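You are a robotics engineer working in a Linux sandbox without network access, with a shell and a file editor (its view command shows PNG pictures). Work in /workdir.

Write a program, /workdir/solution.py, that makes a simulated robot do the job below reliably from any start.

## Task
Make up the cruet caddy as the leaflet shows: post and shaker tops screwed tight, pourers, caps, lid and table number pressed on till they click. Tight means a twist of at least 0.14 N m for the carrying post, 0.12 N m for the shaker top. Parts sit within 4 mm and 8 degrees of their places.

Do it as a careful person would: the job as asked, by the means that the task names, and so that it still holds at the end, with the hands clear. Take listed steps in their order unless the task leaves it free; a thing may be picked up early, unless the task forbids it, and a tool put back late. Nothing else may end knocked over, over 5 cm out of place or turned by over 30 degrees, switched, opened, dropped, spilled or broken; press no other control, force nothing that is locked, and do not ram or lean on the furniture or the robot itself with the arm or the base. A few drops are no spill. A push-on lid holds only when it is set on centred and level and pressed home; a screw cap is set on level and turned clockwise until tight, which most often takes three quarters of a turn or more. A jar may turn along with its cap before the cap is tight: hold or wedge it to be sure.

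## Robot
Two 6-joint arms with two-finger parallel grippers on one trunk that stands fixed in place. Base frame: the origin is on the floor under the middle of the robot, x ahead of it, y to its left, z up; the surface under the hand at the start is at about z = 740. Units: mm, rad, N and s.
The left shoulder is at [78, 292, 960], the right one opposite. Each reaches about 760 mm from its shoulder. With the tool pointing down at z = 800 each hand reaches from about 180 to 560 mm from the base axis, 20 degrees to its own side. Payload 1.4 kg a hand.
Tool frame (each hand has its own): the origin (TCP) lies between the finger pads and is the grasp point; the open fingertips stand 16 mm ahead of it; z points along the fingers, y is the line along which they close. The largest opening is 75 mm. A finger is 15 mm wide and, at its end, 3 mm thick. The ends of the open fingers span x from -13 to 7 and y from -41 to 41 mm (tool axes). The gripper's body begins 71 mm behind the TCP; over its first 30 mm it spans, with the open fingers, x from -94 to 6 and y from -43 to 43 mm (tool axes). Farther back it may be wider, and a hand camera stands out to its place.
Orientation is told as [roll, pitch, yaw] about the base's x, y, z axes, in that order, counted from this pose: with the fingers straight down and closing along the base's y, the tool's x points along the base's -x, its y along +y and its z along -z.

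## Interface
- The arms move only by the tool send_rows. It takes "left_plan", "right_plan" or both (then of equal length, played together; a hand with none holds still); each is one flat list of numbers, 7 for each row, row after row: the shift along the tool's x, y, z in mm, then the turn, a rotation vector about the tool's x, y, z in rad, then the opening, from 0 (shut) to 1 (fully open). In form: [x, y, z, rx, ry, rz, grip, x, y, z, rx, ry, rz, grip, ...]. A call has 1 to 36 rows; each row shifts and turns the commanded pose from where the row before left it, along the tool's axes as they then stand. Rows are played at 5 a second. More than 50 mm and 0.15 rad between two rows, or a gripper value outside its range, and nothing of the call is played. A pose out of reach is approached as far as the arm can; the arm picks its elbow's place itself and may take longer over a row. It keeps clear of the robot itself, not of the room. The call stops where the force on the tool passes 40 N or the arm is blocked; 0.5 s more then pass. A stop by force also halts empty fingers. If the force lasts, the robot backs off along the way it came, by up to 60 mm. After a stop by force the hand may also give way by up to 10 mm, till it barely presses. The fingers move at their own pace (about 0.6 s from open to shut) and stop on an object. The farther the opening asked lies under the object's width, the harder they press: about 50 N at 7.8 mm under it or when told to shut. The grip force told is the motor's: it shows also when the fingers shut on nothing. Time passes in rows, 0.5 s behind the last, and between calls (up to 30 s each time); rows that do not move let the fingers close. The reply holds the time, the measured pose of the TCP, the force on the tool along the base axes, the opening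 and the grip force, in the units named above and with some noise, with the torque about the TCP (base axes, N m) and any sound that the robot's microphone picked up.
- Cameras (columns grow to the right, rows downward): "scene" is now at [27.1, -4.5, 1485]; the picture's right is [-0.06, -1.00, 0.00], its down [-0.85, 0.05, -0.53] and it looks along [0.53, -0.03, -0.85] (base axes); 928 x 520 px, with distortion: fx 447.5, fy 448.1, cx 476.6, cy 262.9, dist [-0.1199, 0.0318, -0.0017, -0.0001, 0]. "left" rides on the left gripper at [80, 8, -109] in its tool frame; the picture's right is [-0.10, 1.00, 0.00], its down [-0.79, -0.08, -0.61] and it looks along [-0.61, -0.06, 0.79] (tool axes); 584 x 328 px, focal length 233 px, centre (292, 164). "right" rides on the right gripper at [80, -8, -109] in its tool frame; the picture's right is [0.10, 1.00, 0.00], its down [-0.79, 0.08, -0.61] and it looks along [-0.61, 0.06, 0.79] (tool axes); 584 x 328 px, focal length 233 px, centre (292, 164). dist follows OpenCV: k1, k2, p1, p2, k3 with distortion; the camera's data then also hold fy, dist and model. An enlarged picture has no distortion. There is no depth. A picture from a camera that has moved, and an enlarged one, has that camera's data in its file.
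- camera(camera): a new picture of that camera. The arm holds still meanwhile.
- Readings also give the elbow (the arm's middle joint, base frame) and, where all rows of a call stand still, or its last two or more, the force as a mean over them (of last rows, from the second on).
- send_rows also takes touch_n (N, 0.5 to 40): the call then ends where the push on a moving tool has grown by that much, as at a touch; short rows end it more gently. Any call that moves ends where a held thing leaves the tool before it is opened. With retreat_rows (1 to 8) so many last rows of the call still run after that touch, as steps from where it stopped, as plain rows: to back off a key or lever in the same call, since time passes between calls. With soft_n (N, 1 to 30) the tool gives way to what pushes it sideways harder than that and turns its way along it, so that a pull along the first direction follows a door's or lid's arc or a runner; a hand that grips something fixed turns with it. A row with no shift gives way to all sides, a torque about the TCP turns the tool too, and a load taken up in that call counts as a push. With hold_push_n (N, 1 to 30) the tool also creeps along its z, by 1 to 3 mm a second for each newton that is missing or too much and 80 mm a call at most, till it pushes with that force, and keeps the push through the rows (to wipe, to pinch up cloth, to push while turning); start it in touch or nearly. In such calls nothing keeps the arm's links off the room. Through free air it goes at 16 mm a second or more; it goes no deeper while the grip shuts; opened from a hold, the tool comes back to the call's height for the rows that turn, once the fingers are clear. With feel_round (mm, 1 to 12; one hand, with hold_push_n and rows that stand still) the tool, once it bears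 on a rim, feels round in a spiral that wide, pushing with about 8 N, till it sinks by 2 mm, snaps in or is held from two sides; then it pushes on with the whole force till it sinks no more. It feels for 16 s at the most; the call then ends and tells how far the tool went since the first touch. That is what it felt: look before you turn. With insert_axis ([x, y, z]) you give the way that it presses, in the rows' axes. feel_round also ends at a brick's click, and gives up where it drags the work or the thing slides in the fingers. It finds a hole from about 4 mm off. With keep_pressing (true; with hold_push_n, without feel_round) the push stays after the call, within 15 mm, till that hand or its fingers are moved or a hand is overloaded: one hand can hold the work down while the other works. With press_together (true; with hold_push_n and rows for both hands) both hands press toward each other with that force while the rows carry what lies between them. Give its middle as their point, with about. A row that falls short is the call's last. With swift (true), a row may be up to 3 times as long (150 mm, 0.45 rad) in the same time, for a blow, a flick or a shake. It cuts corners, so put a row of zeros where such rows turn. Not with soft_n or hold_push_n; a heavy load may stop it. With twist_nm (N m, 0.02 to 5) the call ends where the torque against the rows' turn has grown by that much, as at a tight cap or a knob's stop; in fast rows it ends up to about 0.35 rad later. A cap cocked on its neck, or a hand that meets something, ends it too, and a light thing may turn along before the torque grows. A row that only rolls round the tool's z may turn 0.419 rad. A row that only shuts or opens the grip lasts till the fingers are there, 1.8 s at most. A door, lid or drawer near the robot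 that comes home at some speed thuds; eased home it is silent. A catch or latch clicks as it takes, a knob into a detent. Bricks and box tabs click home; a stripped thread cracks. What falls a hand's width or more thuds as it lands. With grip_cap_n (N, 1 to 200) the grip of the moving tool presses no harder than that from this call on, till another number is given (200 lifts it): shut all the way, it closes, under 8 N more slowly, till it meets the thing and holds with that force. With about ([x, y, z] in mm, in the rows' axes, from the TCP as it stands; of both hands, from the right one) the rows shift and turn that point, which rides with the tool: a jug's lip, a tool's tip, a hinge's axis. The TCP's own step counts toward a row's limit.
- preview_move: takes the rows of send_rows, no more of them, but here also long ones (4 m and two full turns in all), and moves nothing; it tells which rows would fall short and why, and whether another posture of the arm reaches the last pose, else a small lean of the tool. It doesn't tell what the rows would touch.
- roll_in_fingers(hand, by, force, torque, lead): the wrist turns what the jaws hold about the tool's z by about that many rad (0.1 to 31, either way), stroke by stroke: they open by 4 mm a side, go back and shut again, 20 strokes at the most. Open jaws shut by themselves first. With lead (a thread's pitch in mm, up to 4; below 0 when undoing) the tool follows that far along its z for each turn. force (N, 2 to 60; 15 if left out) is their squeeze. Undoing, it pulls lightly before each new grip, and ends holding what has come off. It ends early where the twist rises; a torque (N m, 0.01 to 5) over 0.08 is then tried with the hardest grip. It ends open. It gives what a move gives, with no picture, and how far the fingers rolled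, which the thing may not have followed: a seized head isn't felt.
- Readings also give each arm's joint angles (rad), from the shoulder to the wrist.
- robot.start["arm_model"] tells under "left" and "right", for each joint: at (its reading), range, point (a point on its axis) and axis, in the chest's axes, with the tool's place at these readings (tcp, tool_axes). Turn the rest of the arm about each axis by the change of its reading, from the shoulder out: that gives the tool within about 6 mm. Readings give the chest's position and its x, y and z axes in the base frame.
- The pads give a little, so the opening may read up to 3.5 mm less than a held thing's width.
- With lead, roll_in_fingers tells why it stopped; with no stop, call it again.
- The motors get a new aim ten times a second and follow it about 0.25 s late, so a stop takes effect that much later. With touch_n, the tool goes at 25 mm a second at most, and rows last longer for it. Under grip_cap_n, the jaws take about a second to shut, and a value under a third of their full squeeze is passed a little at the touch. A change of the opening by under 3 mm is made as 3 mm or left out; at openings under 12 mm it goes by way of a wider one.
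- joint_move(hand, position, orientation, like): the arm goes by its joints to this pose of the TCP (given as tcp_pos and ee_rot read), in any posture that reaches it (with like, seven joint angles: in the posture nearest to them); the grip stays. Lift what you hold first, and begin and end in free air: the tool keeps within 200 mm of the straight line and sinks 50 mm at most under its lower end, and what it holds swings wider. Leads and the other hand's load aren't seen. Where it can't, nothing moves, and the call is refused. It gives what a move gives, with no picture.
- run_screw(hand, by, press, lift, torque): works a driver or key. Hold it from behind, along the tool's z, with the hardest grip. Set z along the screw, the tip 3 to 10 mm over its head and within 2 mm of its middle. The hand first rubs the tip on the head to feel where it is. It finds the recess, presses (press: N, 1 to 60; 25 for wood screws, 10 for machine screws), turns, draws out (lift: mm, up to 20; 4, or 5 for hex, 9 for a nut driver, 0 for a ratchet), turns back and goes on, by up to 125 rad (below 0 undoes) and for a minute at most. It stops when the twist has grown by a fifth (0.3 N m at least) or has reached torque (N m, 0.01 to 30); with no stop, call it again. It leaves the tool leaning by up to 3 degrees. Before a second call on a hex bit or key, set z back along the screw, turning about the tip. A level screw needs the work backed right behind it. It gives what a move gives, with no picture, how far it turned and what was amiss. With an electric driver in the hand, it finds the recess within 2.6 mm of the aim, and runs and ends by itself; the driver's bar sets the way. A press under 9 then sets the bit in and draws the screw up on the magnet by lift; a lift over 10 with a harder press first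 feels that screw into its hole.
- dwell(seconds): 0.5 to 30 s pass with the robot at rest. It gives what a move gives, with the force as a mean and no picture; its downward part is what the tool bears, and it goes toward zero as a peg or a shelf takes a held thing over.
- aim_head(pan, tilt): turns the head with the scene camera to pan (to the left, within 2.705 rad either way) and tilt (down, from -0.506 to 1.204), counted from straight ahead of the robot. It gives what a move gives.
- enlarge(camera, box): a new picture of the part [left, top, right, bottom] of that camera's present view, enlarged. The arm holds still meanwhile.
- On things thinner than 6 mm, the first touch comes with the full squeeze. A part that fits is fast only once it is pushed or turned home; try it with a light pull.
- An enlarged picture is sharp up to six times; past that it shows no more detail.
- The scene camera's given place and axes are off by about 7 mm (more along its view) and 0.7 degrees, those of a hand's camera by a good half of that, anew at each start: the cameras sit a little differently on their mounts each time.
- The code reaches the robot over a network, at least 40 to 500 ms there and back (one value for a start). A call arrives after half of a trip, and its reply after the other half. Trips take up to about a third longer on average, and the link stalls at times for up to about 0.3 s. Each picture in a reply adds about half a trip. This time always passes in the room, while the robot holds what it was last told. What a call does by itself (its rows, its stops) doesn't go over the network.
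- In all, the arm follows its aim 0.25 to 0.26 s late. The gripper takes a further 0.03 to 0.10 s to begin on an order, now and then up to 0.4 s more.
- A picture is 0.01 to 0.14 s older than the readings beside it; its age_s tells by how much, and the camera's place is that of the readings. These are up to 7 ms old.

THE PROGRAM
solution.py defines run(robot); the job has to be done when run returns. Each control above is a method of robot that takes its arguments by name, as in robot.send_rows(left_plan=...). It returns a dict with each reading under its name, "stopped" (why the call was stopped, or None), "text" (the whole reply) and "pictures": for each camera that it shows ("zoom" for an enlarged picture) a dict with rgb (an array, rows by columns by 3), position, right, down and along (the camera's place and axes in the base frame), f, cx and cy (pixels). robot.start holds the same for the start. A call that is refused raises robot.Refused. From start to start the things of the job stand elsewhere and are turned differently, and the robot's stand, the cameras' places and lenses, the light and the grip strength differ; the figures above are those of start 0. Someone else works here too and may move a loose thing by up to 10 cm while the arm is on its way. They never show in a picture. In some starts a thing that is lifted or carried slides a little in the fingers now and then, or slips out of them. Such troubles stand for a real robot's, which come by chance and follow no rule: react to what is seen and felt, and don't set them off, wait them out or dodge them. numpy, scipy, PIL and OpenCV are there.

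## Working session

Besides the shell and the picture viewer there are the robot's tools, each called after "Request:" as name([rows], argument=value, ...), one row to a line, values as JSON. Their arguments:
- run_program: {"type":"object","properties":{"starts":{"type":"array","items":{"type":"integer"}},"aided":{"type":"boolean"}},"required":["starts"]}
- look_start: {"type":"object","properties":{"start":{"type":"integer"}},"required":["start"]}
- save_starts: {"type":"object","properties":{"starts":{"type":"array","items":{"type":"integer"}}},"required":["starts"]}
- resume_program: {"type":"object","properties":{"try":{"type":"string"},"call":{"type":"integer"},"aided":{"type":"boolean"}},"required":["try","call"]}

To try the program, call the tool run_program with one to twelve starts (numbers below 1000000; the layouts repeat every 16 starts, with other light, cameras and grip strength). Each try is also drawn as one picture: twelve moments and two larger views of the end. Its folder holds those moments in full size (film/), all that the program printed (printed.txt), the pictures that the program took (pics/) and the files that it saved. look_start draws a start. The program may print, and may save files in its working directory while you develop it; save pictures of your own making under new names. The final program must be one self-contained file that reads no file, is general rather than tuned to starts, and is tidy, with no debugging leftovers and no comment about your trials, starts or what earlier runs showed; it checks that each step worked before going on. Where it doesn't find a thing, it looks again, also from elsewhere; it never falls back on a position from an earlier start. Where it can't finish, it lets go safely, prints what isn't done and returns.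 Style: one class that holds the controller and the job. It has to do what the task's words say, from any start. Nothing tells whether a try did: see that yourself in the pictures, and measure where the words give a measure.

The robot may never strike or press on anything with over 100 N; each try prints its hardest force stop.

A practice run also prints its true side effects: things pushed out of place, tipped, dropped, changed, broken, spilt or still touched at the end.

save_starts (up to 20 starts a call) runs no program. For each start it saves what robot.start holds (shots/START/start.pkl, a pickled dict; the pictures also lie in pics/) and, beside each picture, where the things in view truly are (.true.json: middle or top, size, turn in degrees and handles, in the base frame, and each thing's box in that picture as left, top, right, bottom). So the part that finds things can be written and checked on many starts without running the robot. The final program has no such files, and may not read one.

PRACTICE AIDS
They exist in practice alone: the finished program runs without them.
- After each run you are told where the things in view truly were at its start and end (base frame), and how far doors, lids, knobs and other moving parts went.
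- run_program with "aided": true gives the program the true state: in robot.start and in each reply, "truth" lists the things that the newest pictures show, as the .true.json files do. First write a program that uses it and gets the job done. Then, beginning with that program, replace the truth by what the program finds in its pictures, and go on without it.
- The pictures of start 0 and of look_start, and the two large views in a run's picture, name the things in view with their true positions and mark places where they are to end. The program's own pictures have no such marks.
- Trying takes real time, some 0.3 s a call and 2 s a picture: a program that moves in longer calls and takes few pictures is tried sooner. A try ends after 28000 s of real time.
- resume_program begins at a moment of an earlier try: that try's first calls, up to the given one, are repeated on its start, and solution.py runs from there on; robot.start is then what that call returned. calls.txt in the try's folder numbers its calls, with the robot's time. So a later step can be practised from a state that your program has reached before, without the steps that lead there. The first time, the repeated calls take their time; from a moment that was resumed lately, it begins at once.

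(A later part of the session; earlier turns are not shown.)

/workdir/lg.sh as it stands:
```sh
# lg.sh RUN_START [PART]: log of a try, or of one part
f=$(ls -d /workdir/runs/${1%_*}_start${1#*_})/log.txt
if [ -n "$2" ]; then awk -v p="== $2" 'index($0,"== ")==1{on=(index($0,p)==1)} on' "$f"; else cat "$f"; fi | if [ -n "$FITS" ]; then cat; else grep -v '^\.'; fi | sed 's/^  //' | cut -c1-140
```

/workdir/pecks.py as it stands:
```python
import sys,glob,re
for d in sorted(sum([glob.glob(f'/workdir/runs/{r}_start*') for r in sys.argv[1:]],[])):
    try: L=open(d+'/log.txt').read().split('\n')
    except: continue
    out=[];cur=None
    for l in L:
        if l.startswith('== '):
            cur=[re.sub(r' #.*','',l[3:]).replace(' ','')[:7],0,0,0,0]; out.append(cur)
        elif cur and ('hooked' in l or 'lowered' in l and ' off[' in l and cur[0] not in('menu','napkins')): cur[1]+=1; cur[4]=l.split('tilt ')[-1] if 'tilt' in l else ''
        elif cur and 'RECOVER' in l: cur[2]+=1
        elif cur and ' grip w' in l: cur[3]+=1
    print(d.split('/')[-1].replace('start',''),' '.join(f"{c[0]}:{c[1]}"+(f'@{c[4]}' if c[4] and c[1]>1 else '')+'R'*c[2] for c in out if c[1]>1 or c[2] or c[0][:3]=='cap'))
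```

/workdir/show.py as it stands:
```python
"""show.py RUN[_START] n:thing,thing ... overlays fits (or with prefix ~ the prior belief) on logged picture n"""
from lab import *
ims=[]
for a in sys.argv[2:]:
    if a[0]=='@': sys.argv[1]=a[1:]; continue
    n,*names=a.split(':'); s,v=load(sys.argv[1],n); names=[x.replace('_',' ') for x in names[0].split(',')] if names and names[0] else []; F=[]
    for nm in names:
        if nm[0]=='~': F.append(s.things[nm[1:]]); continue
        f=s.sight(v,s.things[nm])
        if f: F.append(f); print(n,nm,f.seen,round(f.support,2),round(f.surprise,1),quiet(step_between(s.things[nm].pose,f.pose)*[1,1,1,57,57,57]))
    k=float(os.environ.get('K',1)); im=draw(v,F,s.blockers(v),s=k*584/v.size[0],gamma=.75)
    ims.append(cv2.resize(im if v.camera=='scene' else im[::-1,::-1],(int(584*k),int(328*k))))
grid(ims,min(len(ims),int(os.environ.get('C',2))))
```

Request:
run_program(starts=[64,66,69,71,73,75,76], aided=true)

```text
start 64: the program ran to its end; ended at 1708 s after 1317 calls; force stops 0; side effects: none; picture: runs/051_start64/film.png
truly, at the start (base frame, mm): cruet caddy block middle [440.0, 117.0, 761.0], turned -3.0 degrees; ceramic oil cruet middle [513.0, 350.0, 796.0], turned -136.0 degrees; ceramic vinegar cruet middle [651.0, 146.0, 796.0], turned 83.0 degrees; salt shaker middle [507.0, 520.0, 771.0], turned -100.0 degrees; pepper shaker middle [668.0, 269.0, 771.0], turned -124.0 degrees; toothpick pot middle [326.0, 256.0, 774.0], turned 72.0 degrees; napkin pack middle [679.0, 76.0, 782.0], turned -168.0 degrees; tapas menu middle [675.0, -120.0, 806.0], turned -117.0 degrees; carrying post middle [557.0, -383.0, 818.0], turned -91.0 degrees; table number middle [333.0, -435.0, 752.0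], turned 167.0 degrees; steel pourer middle [480.0, -51.0, 751.0], turned -61.0 degrees; pourer cap middle [489.0, -239.0, 747.0], turned 79.0 degrees; steel pourer middle [662.0, -255.0, 751.0], turned 69.0 degrees; pourer cap middle [344.0, -281.0, 747.0], turned 25.0 degrees; shaker top middle [517.0, 242.0, 749.0], turned -98.0 degrees; shaker top middle [339.0, 440.0, 749.0], turned 41.0 degrees
truly, at the end (base frame, mm): cruet caddy block middle [441.0, 118.0, 761.0], turned -3.0 degrees; ceramic oil cruet middle [368.0, 130.0, 808.0], turned -170.0 degrees; ceramic vinegar cruet middle [518.0, 123.0, 808.0], turned 31.0 degrees; salt shaker middle [362.0, 68.0, 783.0], turned -121.0 degrees; pepper shaker middle [674.0, 285.0, 758.0], turned 146.0 degrees; toothpick pot middle [439.0, 65.0, 786.0], turned -89.0 degrees; napkin pack middle [387.0, 182.0, 794.0], turned 177.0 degrees; tapas menu middle [503.0, 176.0, 814.0], turned 177.0 degrees; carrying post middle [441.0, 126.0, 844.0], turned -32.0 degrees; table number middle [441.0, 126.0, 919.0], turned -93.0 degrees; steel pourer middle [518.0, 123.0, 878.0], turned -121.0 degrees; pourer cap middle [368.0, 130.0, 901.0], turned -124.0 degrees; steel pourer middle [368.0, 130.0, 878.0], turned -141.0 degrees; pourer cap middle [518.0, 123.0, 901.0], turned -107.0 degrees; shaker top middle [517.0, 242.0, 749.0], turned -98.0 degrees; shaker top middle [362.0, 68.0, 811.0], turned -11.0 degrees
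cap 1: the cap 1 is not where it was
pepper: the pepper slipped out of the fingers
pepper: no hand can bring the pepper to its place
pepper: no hand can bring the pepper to its place
pepper: no hand can bring the pepper to its place
pepper: no hand can bring the pepper to its place
pepper: no hand can bring the pepper to its place
pepper: no hand can bring the pepper to its place
pepper: no hand can bring the pepper to its place
pepper: no hand can bring the pepper to its place
pepper: no hand can bring the pepper to its place
Not done: pepper, top 1

start 66: the program ran to its end; ended at 2096 s after 1499 calls; force stops 0; side effects: none; picture: runs/051_start66/film.png
truly, at the start (base frame, mm): cruet caddy block middle [485.0, 183.0, 761.0], turned -114.0 degrees; ceramic oil cruet middle [729.0, 406.0, 796.0], turned -94.0 degrees; ceramic vinegar cruet middle [578.0, 400.0, 796.0], turned 150.0 degrees; salt shaker middle [691.0, 112.0, 771.0], turned 3.0 degrees; pepper shaker middle [502.0, 409.0, 771.0], turned -22.0 degrees; toothpick pot middle [373.0, 484.0, 774.0], turned 133.0 degrees; napkin pack middle [326.0, -41.0, 782.0], turned 35.0 degrees; tapas menu middle [605.0, -128.0, 806.0], turned -95.0 degrees; carrying post middle [595.0, -378.0, 818.0], turned -111.0 degrees; table number middle [329.0, -133.0, 752.0], turned 101.0 degrees; steel pourer middle [470.0, -128.0, 751.0], turned -69.0 degrees; pourer cap middle [388.0, -187.0, 747.0], turned -101.0 degrees; steel pourer middle [470.0, -332.0, 751.0], turned 89.0 degrees; shaker top middle [675.0, 203.0, 749.0], turned -6.0 degrees; shaker top middle [315.0, 296.0, 749.0], turned -152.0 degrees; toothpick pot lid middle [735.0, 239.0, 755.0], turned 13.0 degrees
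truly, at the end (base frame, mm): cruet caddy block middle [461.0, 214.0, 761.0], turned -100.0 degrees; ceramic oil cruet middle [483.0, 288.0, 808.0], turned -137.0 degrees; ceramic vinegar cruet middle [456.0, 139.0, 808.0], turned 170.0 degrees; salt shaker middle [421.0, 298.0, 783.0], turned -54.0 degrees; pepper shaker middle [393.0, 151.0, 783.0], turned 91.0 degrees; toothpick pot middle [409.0, 224.0, 786.0], turned -66.0 degrees; napkin pack middle [532.0, 260.0, 794.0], turned 80.0 degrees; tapas menu middle [511.0, 147.0, 814.0], turned -100.0 degrees; carrying post middle [468.0, 213.0, 844.0], turned -50.0 degrees; table number middle [468.0, 213.0, 919.0], turned 153.0 degrees; steel pourer middle [456.0, 139.0, 878.0], turned -135.0 degrees; pourer cap middle [456.0, 139.0, 901.0], turned -132.0 degrees; steel pourer middle [483.0, 288.0, 878.0], turned -145.0 degrees; pourer cap middle [483.0, 288.0, 902.0], turned 164.0 degrees; shaker top middle [393.0, 151.0, 811.0], turned -160.0 degrees; shaker top middle [421.0, 298.0, 811.0], turned -144.0 degrees
The caddy is made up.

start 69: the program ran to its end; ended at 2260 s after 1430 calls; force stops 0; side effects: none; picture: runs/051_start69/film.png
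truly, at the start (base frame, mm): cruet caddy block middle [465.0, 60.0, 761.0], turned -90.0 degrees; ceramic oil cruet middle [498.0, 230.0, 796.0], turned -148.0 degrees; ceramic vinegar cruet middle [217.0, 355.0, 796.0], turned -101.0 degrees; salt shaker middle [310.0, 465.0, 771.0], turned -78.0 degrees; pepper shaker middle [418.0, 253.0, 771.0], turned -111.0 degrees; toothpick pot middle [631.0, 351.0, 774.0], turned -176.0 degrees; napkin pack middle [530.0, -119.0, 782.0], turned -85.0 degrees; tapas menu middle [644.0, -68.0, 806.0], turned -93.0 degrees; carrying post middle [482.0, -321.0, 818.0], turned -85.0 degrees; table number middle [319.0, -421.0, 752.0], turned -101.0 degrees; steel pourer middle [293.0, -124.0, 751.0], turned -139.0 degrees; pourer cap middle [635.0, 41.0, 747.0], turned 70.0 degrees; steel pourer middle [454.0, -106.0, 751.0], turned 53.0 degrees; pourer cap middle [288.0, 127.0, 747.0], turned 91.0 degrees; shaker top middle [643.0, 192.0, 749.0], turned -70.0 degrees; shaker top middle [545.0, 498.0, 749.0], turned -97.0 degrees
truly, at the end (base frame, mm): cruet caddy block middle [465.0, 60.0, 761.0], turned -90.0 degrees; ceramic oil cruet middle [474.0, 135.0, 808.0], turned 179.0 degrees; ceramic vinegar cruet middle [473.0, -14.0, 808.0], turned 125.0 degrees; salt shaker middle [413.0, 136.0, 783.0], turned 107.0 degrees; pepper shaker middle [411.0, -14.0, 783.0], turned 71.0 degrees; toothpick pot middle [413.0, 60.0, 786.0], turned 153.0 degrees; napkin pack middle [528.0, 119.0, 794.0], turned 90.0 degrees; tapas menu middle [526.0, 4.0, 814.0], turned -90.0 degrees; carrying post middle [473.0, 60.0, 844.0], turned -50.0 degrees; table number middle [473.0, 60.0, 919.0], turned 18.0 degrees; steel pourer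 middle [473.0, -14.0, 878.0], turned -164.0 degrees; pourer cap middle [474.0, 135.0, 901.0], turned -132.0 degrees; steel pourer middle [474.0, 135.0, 878.0], turned -134.0 degrees; pourer cap middle [473.0, -14.0, 901.0], turned -150.0 degrees; shaker top middle [411.0, -14.0, 811.0], turned -112.0 degrees; shaker top middle [413.0, 136.0, 811.0], turned 117.0 degrees
The caddy is made up.

start 71: the program crashed; ended at 4401 s after 3656 calls; force stops 0; side effects: cruet salt is still touched; picture: runs/051_start71/film.png
truly, at the start (base frame, mm): cruet caddy block middle [465.0, -190.0, 761.0], turned -90.0 degrees; ceramic oil cruet middle [340.0, -141.0, 796.0], turned -4.0 degrees; ceramic vinegar cruet middle [598.0, 36.0, 796.0], turned 100.0 degrees; salt shaker middle [529.0, 188.0, 771.0], turned 113.0 degrees; pepper shaker middle [494.0, 72.0, 771.0], turned -25.0 degrees; toothpick pot middle [600.0, -146.0, 774.0], turned -113.0 degrees; napkin pack middle [315.0, -398.0, 782.0], turned 60.0 degrees; tapas menu middle [583.0, -395.0, 806.0], turned -78.0 degrees; carrying post middle [457.0, -527.0, 818.0], turned -86.0 degrees; table number middle [299.0, -593.0, 752.0], turned 36.0 degrees; steel pourer middle [277.0, -496.0, 751.0], turned 50.0 degrees; pourer cap middle [507.0, -584.0, 747.0], turned -51.0 degrees; steel pourer middle [464.0, -662.0, 751.0], turned -13.0 degrees; pourer cap middle [611.0, -214.0, 747.0], turned -100.0 degrees; shaker top middle [264.0, -117.0, 749.0], turned -23.0 degrees; shaker top middle [679.0, 50.0, 749.0], turned -13.0 degrees
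truly, at the end (base frame, mm): cruet caddy block middle [467.0, -191.0, 761.0], turned -90.0 degrees; ceramic oil cruet middle [475.0, -115.0, 808.0], turned 50.0 degrees; ceramic vinegar cruet middle [474.0, -265.0, 808.0], turned 107.0 degrees; salt shaker middle [414.0, -118.0, 807.0], turned -12.0 degrees; pepper shaker middle [494.0, 72.0, 771.0], turned -25.0 degrees; toothpick pot middle [600.0, -146.0, 774.0], turned -113.0 degrees; napkin pack middle [529.0, -133.0, 794.0], turned 90.0 degrees; tapas menu middle [527.0, -248.0, 814.0], turned 90.0 degrees; carrying post middle [475.0, -191.0, 844.0], turned -40.0 degrees; table number middle [475.0, -191.0, 919.0], turned 104.0 degrees; steel pourer middle [474.0, -265.0, 878.0], turned -172.0 degrees; steel pourer middle [475.0, -115.0, 878.0], turned 123.0 degrees; pourer cap middle [474.0, -266.0, 902.0], turned -107.0 degrees; shaker top middle [264.0, -117.0, 749.0], turned -23.0 degrees; shaker top middle [679.0, 50.0, 749.0], turned -13.0 degrees; toothpick pot lid middle [469.0, 180.0, 755.0], turned 151.0 degrees
cap 2: the cap 2 does not sit in its place
cap 2: the cap 2 is not where it was
cap 2: the cap 2 is not where it was
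cap 2: the cap 2 is not where it was
cap 2: the cap 2 is not where it was
cap 2: the cap 2 is not where it was
cap 2: the cap 2 is not where it was
cap 2: the cap 2 is not where it was
cap 2: the cap 2 is not where it was
cap 2: the cap 2 is not where it was
salt: the salt does not go in
salt: the salt does not go in
salt: the salt does not go in
the left arm did not get where it was going
salt: the salt does not go in
salt: the salt does not go in
salt: the salt does not go in
salt: the salt does not go in
salt: the salt does not go in
Traceback (most recent call last):
  File "solution.py", line 5, in run
    try: s.make_up()
         ~~~~~~~~~^^
  File "src", line 2582, in make_up
  File "/workdir/lab.py", line 87, in work_through
    if s.seats[name].base=='block' or s.is_seated(s.seats[name].base): s.mount(name)
                                                                       ~~~~~~~^^^^^^
  File "/workdir/lab.py", line 91, in mount
    s.log(f'== {name} #{s.ncall} clock {s.last["clock"]:.0f} real {time.time()-s.t0:.0f}'); super().mount(name); s.seats[name].done or s.log('  FAILED',name); s.fails=getattr(s,'fails',0)+(not s.seats[name].done); assert s.fails<2
                                                                                            ~~~~~~~~~~~~~^^^^^^
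  File "src", line 2517, in mount
  File "src", line 2480, in bring
  File "src", line 2206, in set_in_place
  File "src", line 2181, in insert
  File "src", line 2103, in look_at_fit
  File "src", line 1820, in close_up
  File "/workdir/lab.py", line 20, in picture
    v=super().picture(camera,points,most)
  File "src", line 1246, in picture
  File "/workdir/lab.py", line 14, in call
    r=super().call(control,**k); s.last={**s.last,**r}; s.ncall+=1; assert time.time()-s.t0<3600
                                                                           ^^^^^^^^^^^^^^^^^^^^^
AssertionError

start 73: the program ran to its end; ended at 1912 s after 1421 calls; force stops 0; side effects: none; picture: runs/051_start73/film.png
truly, at the start (base frame, mm): cruet caddy block middle [520.0, 241.0, 761.0], turned -174.0 degrees; ceramic oil cruet middle [516.0, 632.0, 796.0], turned 146.0 degrees; ceramic vinegar cruet middle [534.0, 441.0, 796.0], turned 150.0 degrees; salt shaker middle [211.0, 326.0, 771.0], turned -15.0 degrees; pepper shaker middle [328.0, 306.0, 771.0], turned -172.0 degrees; toothpick pot middle [319.0, 594.0, 774.0], turned -146.0 degrees; napkin pack middle [327.0, 218.0, 782.0], turned 173.0 degrees; tapas menu middle [575.0, 6.0, 806.0], turned -89.0 degrees; carrying post middle [458.0, -182.0, 818.0], turned -94.0 degrees; table number middle [264.0, -94.0, 752.0], turned 148.0 degrees; steel pourer middle [614.0, -265.0, 751.0], turned -130.0 degrees; pourer cap middle [338.0, -30.0, 747.0], turned -153.0 degrees; steel pourer middle [545.0, 111.0, 751.0], turned 162.0 degrees; pourer cap middle [460.0, 95.0, 747.0], turned -47.0 degrees; shaker top middle [398.0, 81.0, 749.0], turned 11.0 degrees; shaker top middle [444.0, 482.0, 749.0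], turned 39.0 degrees
truly, at the end (base frame, mm): cruet caddy block middle [519.0, 240.0, 761.0], turned -174.0 degrees; ceramic oil cruet middle [594.0, 239.0, 808.0], turned 96.0 degrees; ceramic vinegar cruet middle [445.0, 226.0, 808.0], turned 128.0 degrees; salt shaker middle [589.0, 300.0, 783.0], turned 78.0 degrees; pepper shaker middle [440.0, 285.0, 783.0], turned -47.0 degrees; toothpick pot middle [514.0, 294.0, 786.0], turned -117.0 degrees; napkin pack middle [581.0, 184.0, 794.0], turned -175.0 degrees; tapas menu middle [467.0, 174.0, 814.0], turned 6.0 degrees; carrying post middle [520.0, 232.0, 844.0], turned -44.0 degrees; table number middle [520.0, 232.0, 919.0], turned -137.0 degrees; steel pourer middle [445.0, 226.0, 878.0], turned -106.0 degrees; pourer cap middle [445.0, 226.0, 902.0], turned -157.0 degrees; steel pourer middle [594.0, 239.0, 878.0], turned 112.0 degrees; pourer cap middle [594.0, 239.0, 901.0], turned 128.0 degrees; shaker top middle [589.0, 300.0, 811.0], turned 176.0 degrees; shaker top middle [440.0, 285.0, 811.0], turned 110.0 degrees
The caddy is made up.

start 75: the program ran to its end; ended at 2267 s after 1448 calls; force stops 0; side effects: none; picture: runs/051_start75/film.png
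truly, at the start (base frame, mm): cruet caddy block middle [450.0, 57.0, 761.0], turned -19.0 degrees; ceramic oil cruet middle [636.0, 138.0, 796.0], turned -8.0 degrees; ceramic vinegar cruet middle [638.0, 33.0, 796.0], turned -3.0 degrees; salt shaker middle [485.0, 250.0, 771.0], turned -77.0 degrees; pepper shaker middle [553.0, 493.0, 771.0], turned -117.0 degrees; toothpick pot middle [672.0, 288.0, 774.0], turned -39.0 degrees; napkin pack middle [437.0, -154.0, 782.0], turned 133.0 degrees; tapas menu middle [610.0, -142.0, 806.0], turned -111.0 degrees; carrying post middle [587.0, -391.0, 818.0], turned -91.0 degrees; table number middle [494.0, -411.0, 752.0], turned -90.0 degrees; steel pourer middle [322.0, -386.0, 751.0], turned -164.0 degrees; pourer cap middle [665.0, -59.0, 747.0], turned 13.0 degrees; steel pourer middle [321.0, -250.0, 751.0], turned -152.0 degrees; pourer cap middle [681.0, -215.0, 747.0], turned -42.0 degrees; shaker top middle [549.0, 351.0, 749.0], turned 163.0 degrees; shaker top middle [359.0, 360.0, 749.0], turned 122.0 degrees
truly, at the end (base frame, mm): cruet caddy block middle [450.0, 58.0, 761.0], turned -19.0 degrees; ceramic oil cruet middle [383.0, 90.0, 808.0], turned 40.0 degrees; ceramic vinegar cruet middle [522.0, 40.0, 808.0], turned 65.0 degrees; salt shaker middle [361.0, 32.0, 783.0], turned -124.0 degrees; pepper shaker middle [502.0, -19.0, 783.0], turned 159.0 degrees; toothpick pot middle [434.0, 7.0, 786.0], turned 12.0 degrees; napkin pack middle [416.0, 133.0, 794.0], turned 161.0 degrees; tapas menu middle [525.0, 96.0, 814.0], turned 161.0 degrees; carrying post middle [453.0, 65.0, 844.0], turned -37.0 degrees; table number middle [453.0, 65.0, 919.0], turned -39.0 degrees; steel pourer middle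 [522.0, 40.0, 878.0], turned -119.0 degrees; pourer cap middle [383.0, 90.0, 901.0], turned -113.0 degrees; steel pourer middle [383.0, 90.0, 878.0], turned -173.0 degrees; pourer cap middle [522.0, 40.0, 902.0], turned -158.0 degrees; shaker top middle [361.0, 32.0, 811.0], turned 103.0 degrees; shaker top middle [502.0, -19.0, 811.0], turned -58.0 degrees
The caddy is made up.

start 76: the program ran to its end; ended at 1870 s after 1385 calls; force stops 0; side effects: none; picture: runs/051_start76/film.png
truly, at the start (base frame, mm): cruet caddy block middle [386.0, -91.0, 761.0], turned 110.0 degrees; ceramic oil cruet middle [437.0, 281.0, 796.0], turned -160.0 degrees; ceramic vinegar cruet middle [347.0, 216.0, 796.0], turned -118.0 degrees; salt shaker middle [583.0, 170.0, 771.0], turned -165.0 degrees; pepper shaker middle [547.0, 321.0, 771.0], turned 32.0 degrees; toothpick pot middle [623.0, 111.0, 774.0], turned -173.0 degrees; napkin pack middle [266.0, -444.0, 782.0], turned 156.0 degrees; tapas menu middle [592.0, -224.0, 806.0], turned -100.0 degrees; carrying post middle [504.0, -434.0, 818.0], turned -80.0 degrees; table number middle [271.0, -333.0, 752.0], turned 89.0 degrees; steel pourer middle [641.0, -25.0, 751.0], turned -123.0 degrees; steel pourer middle [632.0, -100.0, 751.0], turned -132.0 degrees; pourer cap middle [636.0, -313.0, 747.0], turned 56.0 degrees; shaker top middle [469.0, 116.0, 749.0], turned -147.0 degrees; shaker top middle [440.0, 461.0, 749.0], turned -58.0 degrees; toothpick pot lid middle [424.0, 185.0, 755.0], turned -16.0 degrees
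truly, at the end (base frame, mm): cruet caddy block middle [385.0, -92.0, 761.0], turned 110.0 degrees; ceramic oil cruet middle [404.0, -164.0, 808.0], turned 37.0 degrees; ceramic vinegar cruet middle [354.0, -25.0, 808.0], turned -126.0 degrees; salt shaker middle [460.0, -144.0, 783.0], turned 95.0 degrees; pepper shaker middle [410.0, -4.0, 783.0], turned 96.0 degrees; toothpick pot middle [436.0, -74.0, 786.0], turned 113.0 degrees; napkin pack middle [348.0, -165.0, 794.0], turned 110.0 degrees; tapas menu middle [309.0, -59.0, 814.0], turned 110.0 degrees; carrying post middle [378.0, -94.0, 844.0], turned 10.0 degrees; table number middle [378.0, -94.0, 919.0], turned -43.0 degrees; steel pourer middle [354.0, -25.0, 878.0], turned 171.0 degrees; pourer cap middle [404.0, -164.0, 901.0], turned -81.0 degrees; steel pourer middle [404.0, -164.0, 878.0], turned -82.0 degrees; pourer cap middle [354.0, -25.0, 902.0], turned 149.0 degrees; shaker top middle [460.0, -144.0, 811.0], turned 112.0 degrees; shaker top middle [410.0, -4.0, 811.0], turned -115.0 degrees
pourer 2: the pourer 2 is not where it was
The caddy is made up.
```

```bash
cd /workdir; rm -rf runs/*/pics; sort -n tmp/mem.txt | tail -1; grep -h END runs/051*/log.txt; python3 pecks.py 051; FITS=1 ./lg.sh 051_64 pepper | head -30; ./lg.sh 051_71 'cap 2' | head -40
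```

```text
2926 1057
END #1317 clock 1697.9 real 1759
END #1499 clock 2086.0 real 1871
END #1430 clock 2245.3 real 1908
END #3656 clock 4399.0 real 3600
END #1421 clock 1907.2 real 1743
END #1448 clock 2253.9 real 1946
END #1385 clock 1863.3 real 1747
051_64 cap1:1R cap2:1 pepper:0RRRRRRRRRR
051_66 menu:2 cap1:2@62 cap2:1
051_69 cap1:2@70 cap2:1
051_71 napkins:4 cap1:1 cap2:4@33RRRRRRRRRR salt:98@32RRRRRRRR
051_73 cap1:1 cap2:1
051_75 menu:2 cap1:1 cap2:1
051_76 menu:4 pourer2:1R cap1:1 cap2:1
== pepper #983 clock 1292 real 1390
. #990 s pepper: n357 sup 0.84 sur 1 size 1 d[0.9 0.3 -0.4 -0.1 -0.1 0.1]
#990 move pepper cost 2.9 left place  from[670.6 266.8] tilt 40 z37
. #992 l hidden block
. #992 l hidden stand
. #993 l pepper: n361 sup 0.74 sur 5 size 0 d[0.4 -2.4 -0.5 -0. -0.3 -0. ]
. #995 l pepper: n446 sup 0.74 sur 7 size 0 d[1. -0.5 0.6 -0. -0.6 -0. ]
#997 grip w34.5
. #999 l pepper: n402 sup 0.80 sur 5 size 0 d[1.4 -0.2 1.4 -0.1 -0.8 0. ]
#999 move pepper cost 2.5 left place  
#1000 STOP stopped in row 6 (left hand): the held thing left the tool; the commanded pose is now the measured one
#1001 RECOVER the pepper slipped out of the fingers
#1008 s NOT SEEN pepper n357 sup 0.29 sur 5
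. #1017 s pepper: n161 sup 0.83 sur 3 size - d[8.8 0.4 -5.3 -0.  0.  6.5]
#1017 scan scene: found ['pepper'] missing []
#1017 move pepper cost inf False 
#1017 RECOVER no hand can bring the pepper to its place
. #1022 s pepper: n256 sup 0.84 sur 1 size 1 d[4.9 2.2 -5.4 -0.1 0. -0.1]
#1022 move pepper cost inf False 
#1022 RECOVER no hand can bring the pepper to its place
. #1027 s block: n432 sup 0.85 sur 1 size 1 d[-0.4 -0.2 0.8 0.  0. -0.2]
. #1028 l left fingers: n84 sup 0.65 sur 5 size - d[1.4 6.6 -3.5 0.3 -0.3 0. ]
. #1030 l block: n146 sup 0.88 sur 2 size 0 d[-0.2 -0.1 7.2 0.6 -1.3 1.9]
. #1032 l block: n172 sup 0.77 sur 8 size 0 d[-6.9 14.5 -10.2  0.6  0.8 -0.2]
. #1034 l block: n110 sup 0.70 sur 4 size 0 d[2.8 11.3 -4.8 0.8 -0.  0.4]
. #1036 l block: n132 sup 0.83 sur 3 size 0 d[-1.2 -0.9 0.8 0.2 0.1 -0.4]
. #1038 l block: n127 sup 0.82 sur 1 size 0 d[0.5 0.5 0.3 -0.1 -0.1 0. ]
#1039 looked round left 5
. #1045 s pepper: n256 sup 0.85 sur 1 size 1 d[4.7 2.1 -5.3 -0.  0. -0.1]
#1045 move pepper cost inf False 
== cap 2 #810 clock 1231 real 1281
#819 move cap 2 cost 2.3 right place  from[499.3 -591.4] tilt 20 z11
#822 r NOT SEEN cap 2 n125 sup 0.41 sur 4
#825 r NOT SEEN cap 2 n220 sup 0.43 sur 5
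#832 grip w13.2
#834 move cap 2 cost 1.3 right place  
#844 witness at 308 angle 91
#847 l MOVED cap 2 [3.  0.7 1.2 2.1 -6.4 -0.1]
#849 r MOVED cap 2 [-0.9 -0.1 -4.1 -6.8 18.4 0.5]
#863 lowered left 7.9 F[2.4, -0.2, 5.1] off[3.2 5.9 5.9] 2deg tilt 35
#865 pressed 6: peak 7.9 went[1.3 -0.6 0.5]
#871 l NOT SEEN cap 2 n121 sup 0.47 sur 3
#878 l NOT SEEN cap 2 n67 sup 0.44 sur 2
#891 lowered left 8.4 F[0.5, 0.4, 5.3] off[3.7 7.4 6.3] 2deg tilt 36
#893 pressed 6: peak 9.7 went[2.5 0.6 0.8]
#899 l NOT SEEN cap 2 n129 sup 0.37 sur 7
#903 r MOVED cap 2 [-5.2 -1.8 1.2 -6.9 20.5 -0.2]
#920 lowered left 10.5 F[-2.0, -0.6, 3.5] off[2.4 5.4 8.6] 1deg tilt 56
#922 pressed 6: peak 8.3 went[0.8 -0.5 0.5]
#927 r MOVED cap 2 [6.2  2.  1.2  7.2 -21.6  0. ]
#930 l NOT SEEN cap 2 n116 sup 0.39 sur 2
#944 lowered left 6.2 F[0.8, 1.7, 6.6] off[3.3 5.9 4.3] 2deg tilt 33
#946 pressed 6: peak 10.4 went[1. 0.4 1.3]
#952 l NOT SEEN cap 2 n86 sup 0.44 sur 1
#954 pressed 8: peak 9.2 went[0.1 -0.3 -0.3]
#956 heard thud
#959 r NOT SEEN cap 2 n161 sup 0.39 sur 8
#960 s NOT SEEN cap 2 n0 sup 0.00 sur 0
#964 l MOVED cap 2 [0. -1. 13.2 -3.8 19.6 -5.1]
#965 s NOT SEEN cap 2 n143 sup 0.53 sur 4
#968 l NOT SEEN cap 2 n121 sup 0.53 sur 7
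#969 s MOVED cap 2 [9.5 -9.3 -0.2 1.1 2.6 0.4]
#969 inspected cap 2 off[13.4 -1.8 13.8] 23deg true-est[-18.3 -135.2 -14.3] tilt 1
#969 RECOVER the cap 2 does not sit in its place
#979 move cap 2 cost 4.5 right place  from[486.6 -130.5] tilt 31 z11
#982 r NOT SEEN cap 2 n139 sup 0.57 sur 5
#983 s NOT SEEN cap 2 n71 sup 0.55 sur 0
#983 RECOVER the cap 2 is not where it was
#992 move cap 2 cost 5.0 left place  from[485.3 -129.9] tilt 51 z10
#995 l NOT SEEN cap 2 n143 sup 0.25 sur 6
```

```bash
cd /workdir && FITS=1 ./lg.sh 051_71 'cap 2' | head -24; K=1.0 C=3 ./py show.py 051_71 819:cap_2 822:cap_2 825:cap_2 834:cap_2 843: 847:cap_2 849:cap_2 982:cap_2 995:cap_2
```

```text
== cap 2 #810 clock 1231 real 1281
. #819 s cap 2: n91 sup 0.70 sur 0 size 1 d[3.3 -4.3 -5.2 -0.2 0.2 0. ]
#819 move cap 2 cost 2.3 right place  from[499.3 -591.4] tilt 20 z11
. #821 r hidden block
. #821 r stand: n100 sup 0.98 sur 1 size 0 d[1.  0.2 0.3 -0.1 0.  0. ]
#822 r NOT SEEN cap 2 n125 sup 0.41 sur 4
. #823 s cap 2: n91 sup 0.70 sur 0 size 0 d[4. -5.2 -6.4 -0.1 0.4 -0. ]
#825 r NOT SEEN cap 2 n220 sup 0.43 sur 5
. #826 s cap 2: n89 sup 0.69 sur 0 size 0 d[3.1 -3.9 -4.9 -0.3 0.1 -0.1]
#832 grip w13.2
. #834 r cap 2: n109 sup 0.58 sur 8 size 3 d[10.8 -5.8 -5. -1.3 -2.4 0. ]
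#834 move cap 2 cost 1.3 right place  
. #836 r hidden block
. #837 r pourer 1: n103 sup 0.75 sur 1 size 0 d[0.7 0.8 -0.2 -0.2 -0.5 -0. ]
. #837 r cap 2: n59 sup 0.59 sur 4 size 1 d[8.3 3.8 -7.4 0.3 -0.2 -0. ]
. #838 s pourer 1: n157 sup 0.82 sur 2 size 0 d[1.  0.6 -0.9 -0.1 -0.3 -0. ]
. #838 s hidden cap 2
. #841 r hidden block
. #842 r pourer 1: n123 sup 0.76 sur 12 size 0 d[-0.1 1.6 -0.3 -0.2 -0.2 -0. ]
. #842 r cap 2: n63 sup 0.58 sur 4 size 4 d[7.8 3.5 -6.9 -1.3 3.6 0.1]
. #843 s pourer 1: n133 sup 0.87 sur 1 size 0 d[2.2 -0.5 -2.9 0.2 -0.3 0. ]
. #843 s hidden cap 2
#844 witness at 308 angle 91
. #845 r hidden block
819 cap 2 89 0.69 0.3 [3.5 -4.5 -5.4 -0.2 0.2 0. ]
822 cap 2 131 0.44 7.6 [-3.3 0.7 2.1 -0. -0.1 -0.2]
825 cap 2 221 0.43 4.5 [-0.5 -1. -0.6 0.2 0.1 -0.3]
834 cap 2 107 0.56 14.3 [10.7 -5.7 -5.1 -0.5 -0.7 0. ]
847 cap 2 46 0.54 2.8 [1.2 6.6 3.8 0.5 -1.8 -0. ]
849 cap 2 66 0.56 1.1 [2.7 1.4 -4.9 0.3 -0.5 0. ]
982 cap 2 139 0.57 4.4 [-0.8 0.5 4.5 -0.1 0.3 -0.2]
995 cap 2 135 0.26 3.3 [5. -5.6 -1.7 0.1 0.  0.1]
```

View /workdir/tmp/a.png

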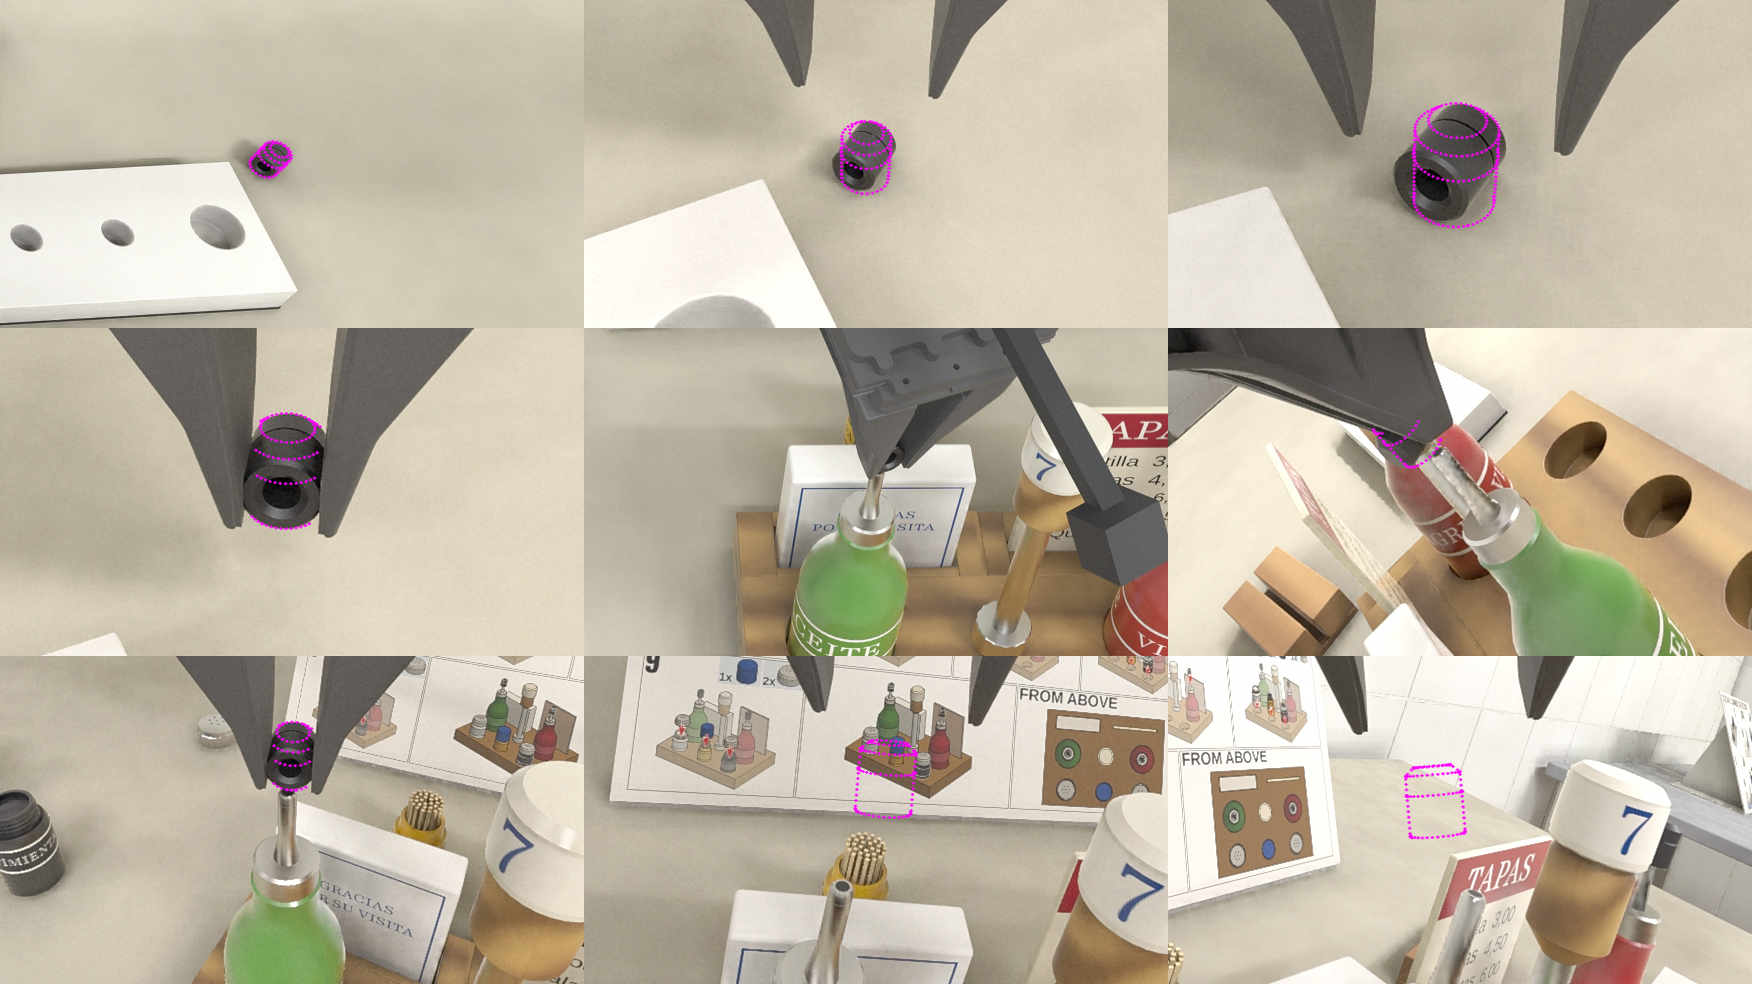

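```bash
cd /workdir && FITS=1 ./lg.sh 051_71 'cap 2' | awk '/#99[5-9]|#1[01]/' | grep -v hidden | cut -c1-100 | sed -n 1,48p;  FITS=1 ./lg.sh 051_71 'salt' | grep -v hidden | head -40 | cut -c1-100
```

```text
#995 l NOT SEEN cap 2 n143 sup 0.25 sur 6
. #996 s cap 2: n156 sup 0.59 sur 3 size 0 d[-26.3  7.5 32.9 -0.1  0.7  0.1]
#998 l NOT SEEN cap 2 n218 sup 0.29 sur 4
#999 RECOVER the cap 2 is not where it was
. #1008 s block: n446 sup 0.88 sur 1 size 1 d[-0.8 0.1 0.8 -0. -0.  0.1]
. #1009 s cap 2: n132 sup 0.63 sur 3 size 1 d[-27.2  7.7 33.9 -0.3  0.5  0.6]
. #1010 l left fingers: n78 sup 0.92 sur 4 size - d[4.8 -0.  4.8 0.1 0. -0.1]
. #1012 l block: n209 sup 0.90 sur 1 size 0 d[1.8 10.4 -5. -0.2 1.2 0.6]
. #1014 l block: n240 sup 0.85 sur 1 size 0 d[-1.3 -2.9 0.2 -0.1 0.5 -0.1]
. #1016 l block: n169 sup 0.79 sur 2 size 0 d[1.9 -3.5 0.8 -0.4 -0.1 -0.3]
. #1018 l block: n185 sup 0.87 sur 1 size 0 d[0.8 0.7 1.2 -0.  0.2 0.1]
. #1020 l block: n140 sup 0.94 sur 1 size 0 d[-0. -0.8 0.6 -0.1 -0. -0. ]
#1021 looked round left 5
. #1029 s cap 2: n123 sup 0.63 sur 2 size 1 d[2.6 -1.5 -2.3 -0.4 0.3 1.5]
#1029 move cap 2 cost 4.6 right place  from[485. -130.4] tilt 40 z11
#1032 r NOT SEEN cap 2 n135 sup 0.16 sur 2
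. #1033 s cap 2: n146 sup 0.58 sur 1 size 0 d[-2.2 0.5 2.8 -0.5 0.3 0.7]
#1035 r NOT SEEN cap 2 n222 sup 0.23 sur 4
#1036 RECOVER the cap 2 is not where it was
. #1045 s cap 2: n127 sup 0.62 sur 2 size 1 d[-19.3  6.2 23.3  0.2 -0.  -1.5]
#1045 move cap 2 cost 7.2 left place  from[484. -129.6] tilt 76 z10
. #1047 l stand: n25 sup 0.73 sur 1 size 0 d[1.6 0.5 -1.8 0.2 -0.1 0.1]
#1048 l NOT SEEN cap 2 n127 sup 0.27 sur 18
. #1049 s cap 2: n159 sup 0.57 sur 4 size 0 d[-32.9  9.5 41.5  0.1 -0.3 -0.2]
#1051 l NOT SEEN cap 2 n267 sup 0.25 sur 11
#1052 s NOT SEEN cap 2 n97 sup 0.52 sur 1
#1052 RECOVER the cap 2 is not where it was
. #1061 s cap 2: n132 sup 0.65 sur 2 size 1 d[-26.2  7.6 32.8  0.1  0.3 -0.8]
#1061 move cap 2 cost 7.9 right place  from[482.9 -129.1] tilt 27 z11
#1064 r NOT SEEN cap 2 n137 sup 0.34 sur 3
#1065 s NOT SEEN cap 2 n126 sup 0.54 sur 1
#1065 RECOVER the cap 2 is not where it was
. #1074 s cap 2: n122 sup 0.61 sur 1 size 1 d[-1.4 -0.5 2.3 -0.3 -0.  1.9]
#1074 move cap 2 cost 8.9 left place  from[483.3 -130. ] tilt 54 z10
. #1077 l cap 2: n139 sup 0.58 sur 11 size 0 d[4.3 2.1 3.8 0.3 -0.9 0.1]
#1079 l NOT SEEN cap 2 n248 sup 0.20 sur 2
#1080 RECOVER the cap 2 is not where it was
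. #1089 s block: n421 sup 0.87 sur 0 size 1 d[-0.3 0.2 0.6 -0. -0.  0. ]
. #1090 l left fingers: n78 sup 0.92 sur 4 size - d[4.8 0.  4.8 0.1 0. -0. ]
. #1092 l block: n205 sup 0.88 sur 1 size 0 d[2.6 12.2 -4.7 -0.3 1.2 0.7]
. #1094 l block: n146 sup 0.91 sur 1 size 0 d[-1.9 -3.1 -0.7 0.1 0.7 -0.2]
. #1096 l block: n167 sup 0.92 sur 2 size 0 d[1.1 -4.3 -0. -0.1 0.2 -0.1]
. #1098 l block: n177 sup 0.93 sur 2 size 0 d[2. 2.1 1.5 0.1 0.2 0.1]
. #1100 l block: n199 sup 0.86 sur 4 size 0 d[1.1 1.6 0.3 -0. -0.  0.2]
#1101 looked round left 5
. #1109 s cap 2: n133 sup 0.63 sur 3 size 1 d[-29.3  9.2 36.4  0.1  0.  -1.1]
#1109 move cap 2 cost 9.7 right place  from[480.8 -128.4] tilt 51 z10
#1112 r NOT SEEN cap 2 n151 sup 0.47 sur 7
== salt #1145 clock 1708 real 1619
. #1152 s salt: n382 sup 0.88 sur 1 size 1 d[-0.9 -0.3 1.3 0.1 -0.1 -3.2]
#1152 move salt cost 1.9 left place  from[527.6 180.6] tilt 30 z37
. #1154 l block: n24 sup 0.85 sur 0 size 0 d[-1.2 -0.3 -1.  0.1 0.1 -0.1]
. #1155 l salt: n333 sup 0.82 sur 3 size 0 d[0.5 -0.8 1.8 0.3 -0.5 -0.4]
. #1157 l salt: n431 sup 0.80 sur 0 size 0 d[0.  0.1 0.4 -0. -0.1 -1.1]
#1160 grip w34.4
. #1162 l salt: n387 sup 0.84 sur 1 size 0 d[-0.4 -0.1 0.2 -0.1 0.7 0. ]
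#1162 move salt cost 1.3 left place  
. #1164 l block: n274 sup 0.92 sur 1 size 0 d[-1.2 -0.4 0.  0.  0.1 -0.1]
. #1165 l block: n264 sup 0.91 sur 0 size 0 d[-0.2 0.1 0.1 -0.  0.1 0. ]
. #1165 l salt: n327 sup 0.79 sur 1 size 1 d[0.2 -0.  0. -0.2 -0.9 -0. ]
. #1166 s block: n151 sup 0.85 sur 0 size 0 d[-0.3 0.1 0.4 -0. -0. -0. ]
. #1166 s salt: n14 sup 1.00 sur 0 size 1 d[-0.3 0.1 0.2 0.  0.2 0. ]
. #1169 l block: n298 sup 0.90 sur 16 size 0 d[2.1 1.9 0.1 0. -0.  0.2]
. #1170 l block: n246 sup 0.88 sur 2 size 0 d[0.1 0.2 -0.1 -0.  0.1 0. ]
. #1170 l salt: n325 sup 0.79 sur 1 size 0.5 d[-0.2 0.  0.1 -0.1 -0.6 -0. ]
. #1171 s block: n135 sup 0.85 sur 0 size 0 d[-0.2 0.1 0.3 -0. -0.  0. ]
. #1171 s salt: n19 sup 0.96 sur 0 size 0.5 d[-0.7 0.2 0.8 0.1 0.3 0. ]
#1182 lowered left 19.3 F[0.8, -1.4, 8.7] off[0.2 0. 17. ] 0deg tilt 30
#1184 pressed 6: peak 7.7 went[0.3 -0.6 1.3]
. #1188 l block: n293 sup 0.90 sur 1 size 0 d[0.1 0.2 0.5 -0. -0. -0. ]
. #1189 l block: n240 sup 0.89 sur 0 size 0 d[-0.1 0.1 0.1 -0.  0.  0. ]
. #1189 l salt: n325 sup 0.80 sur 0 size 0.5 d[-0.2 -0.  0.1 -0.1 -0.1 0. ]
. #1190 s block: n138 sup 0.83 sur 1 size 0 d[-0.3 -0.2 0.4 -0. -0. -0. ]
. #1190 s salt: n19 sup 0.97 sur 0 size 0.5 d[-0.3 0.1 0.3 0.1 0.2 0. ]
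#1191 witness at 353 angle 66
. #1192 l block: n287 sup 0.91 sur 1 size 0 d[-0.2 -0.1 0. -0. -0. -0. ]
. #1193 r block: n143 sup 0.80 sur 4 size 0 d[-2.3 1.3 -0.6 0.2 0.3 0.1]
. #1194 r block: n137 sup 0.82 sur 2 size 0 d[-0.2 0.3 -0.3 -0.  0.2 0.1]
. #1194 r salt: n166 sup 0.87 sur 0 size 0.5 d[-0.1 0.3 -0.3 0.  0.3 0. ]
. #1195 s block: n142 sup 0.84 sur 1 size 0 d[-0.  0.1 0.3 -0. -0.  0. ]
. #1195 s salt: n19 sup 0.98 sur 0 size 0.5 d[0.4 -0.1 -0.3 0.  0. -0. ]
. #1196 l block: n235 sup 0.88 sur 0 size 0 d[-0.2 -0.1 -0. -0.  0.  0. ]
. #1196 l salt: n325 sup 0.76 sur 0 size 0.5 d[0.1 -0.1 -0. -0.1 -0.2 -0. ]
#1206 lowered left 18.3 F[-2.7, 4.1, 9.2] off[1.7 0.7 15.7] 0deg tilt 30
#1208 pressed 6: peak 7.5 went[1.4 -0.2 1.9]
. #1214 l block: n297 sup 0.91 sur 3 size 0 d[-1. -1.2 -0.4 0.1 -0. -0.2]
. #1215 l block: n241 sup 0.88 sur 1 size 0 d[-0.  0.2 -0. -0.  0.  0. ]
. #1215 l salt: n325 sup 0.78 sur 0 size 0.5 d[-0.1 -0.  0.1 -0.1 -0.1 -0. ]
```

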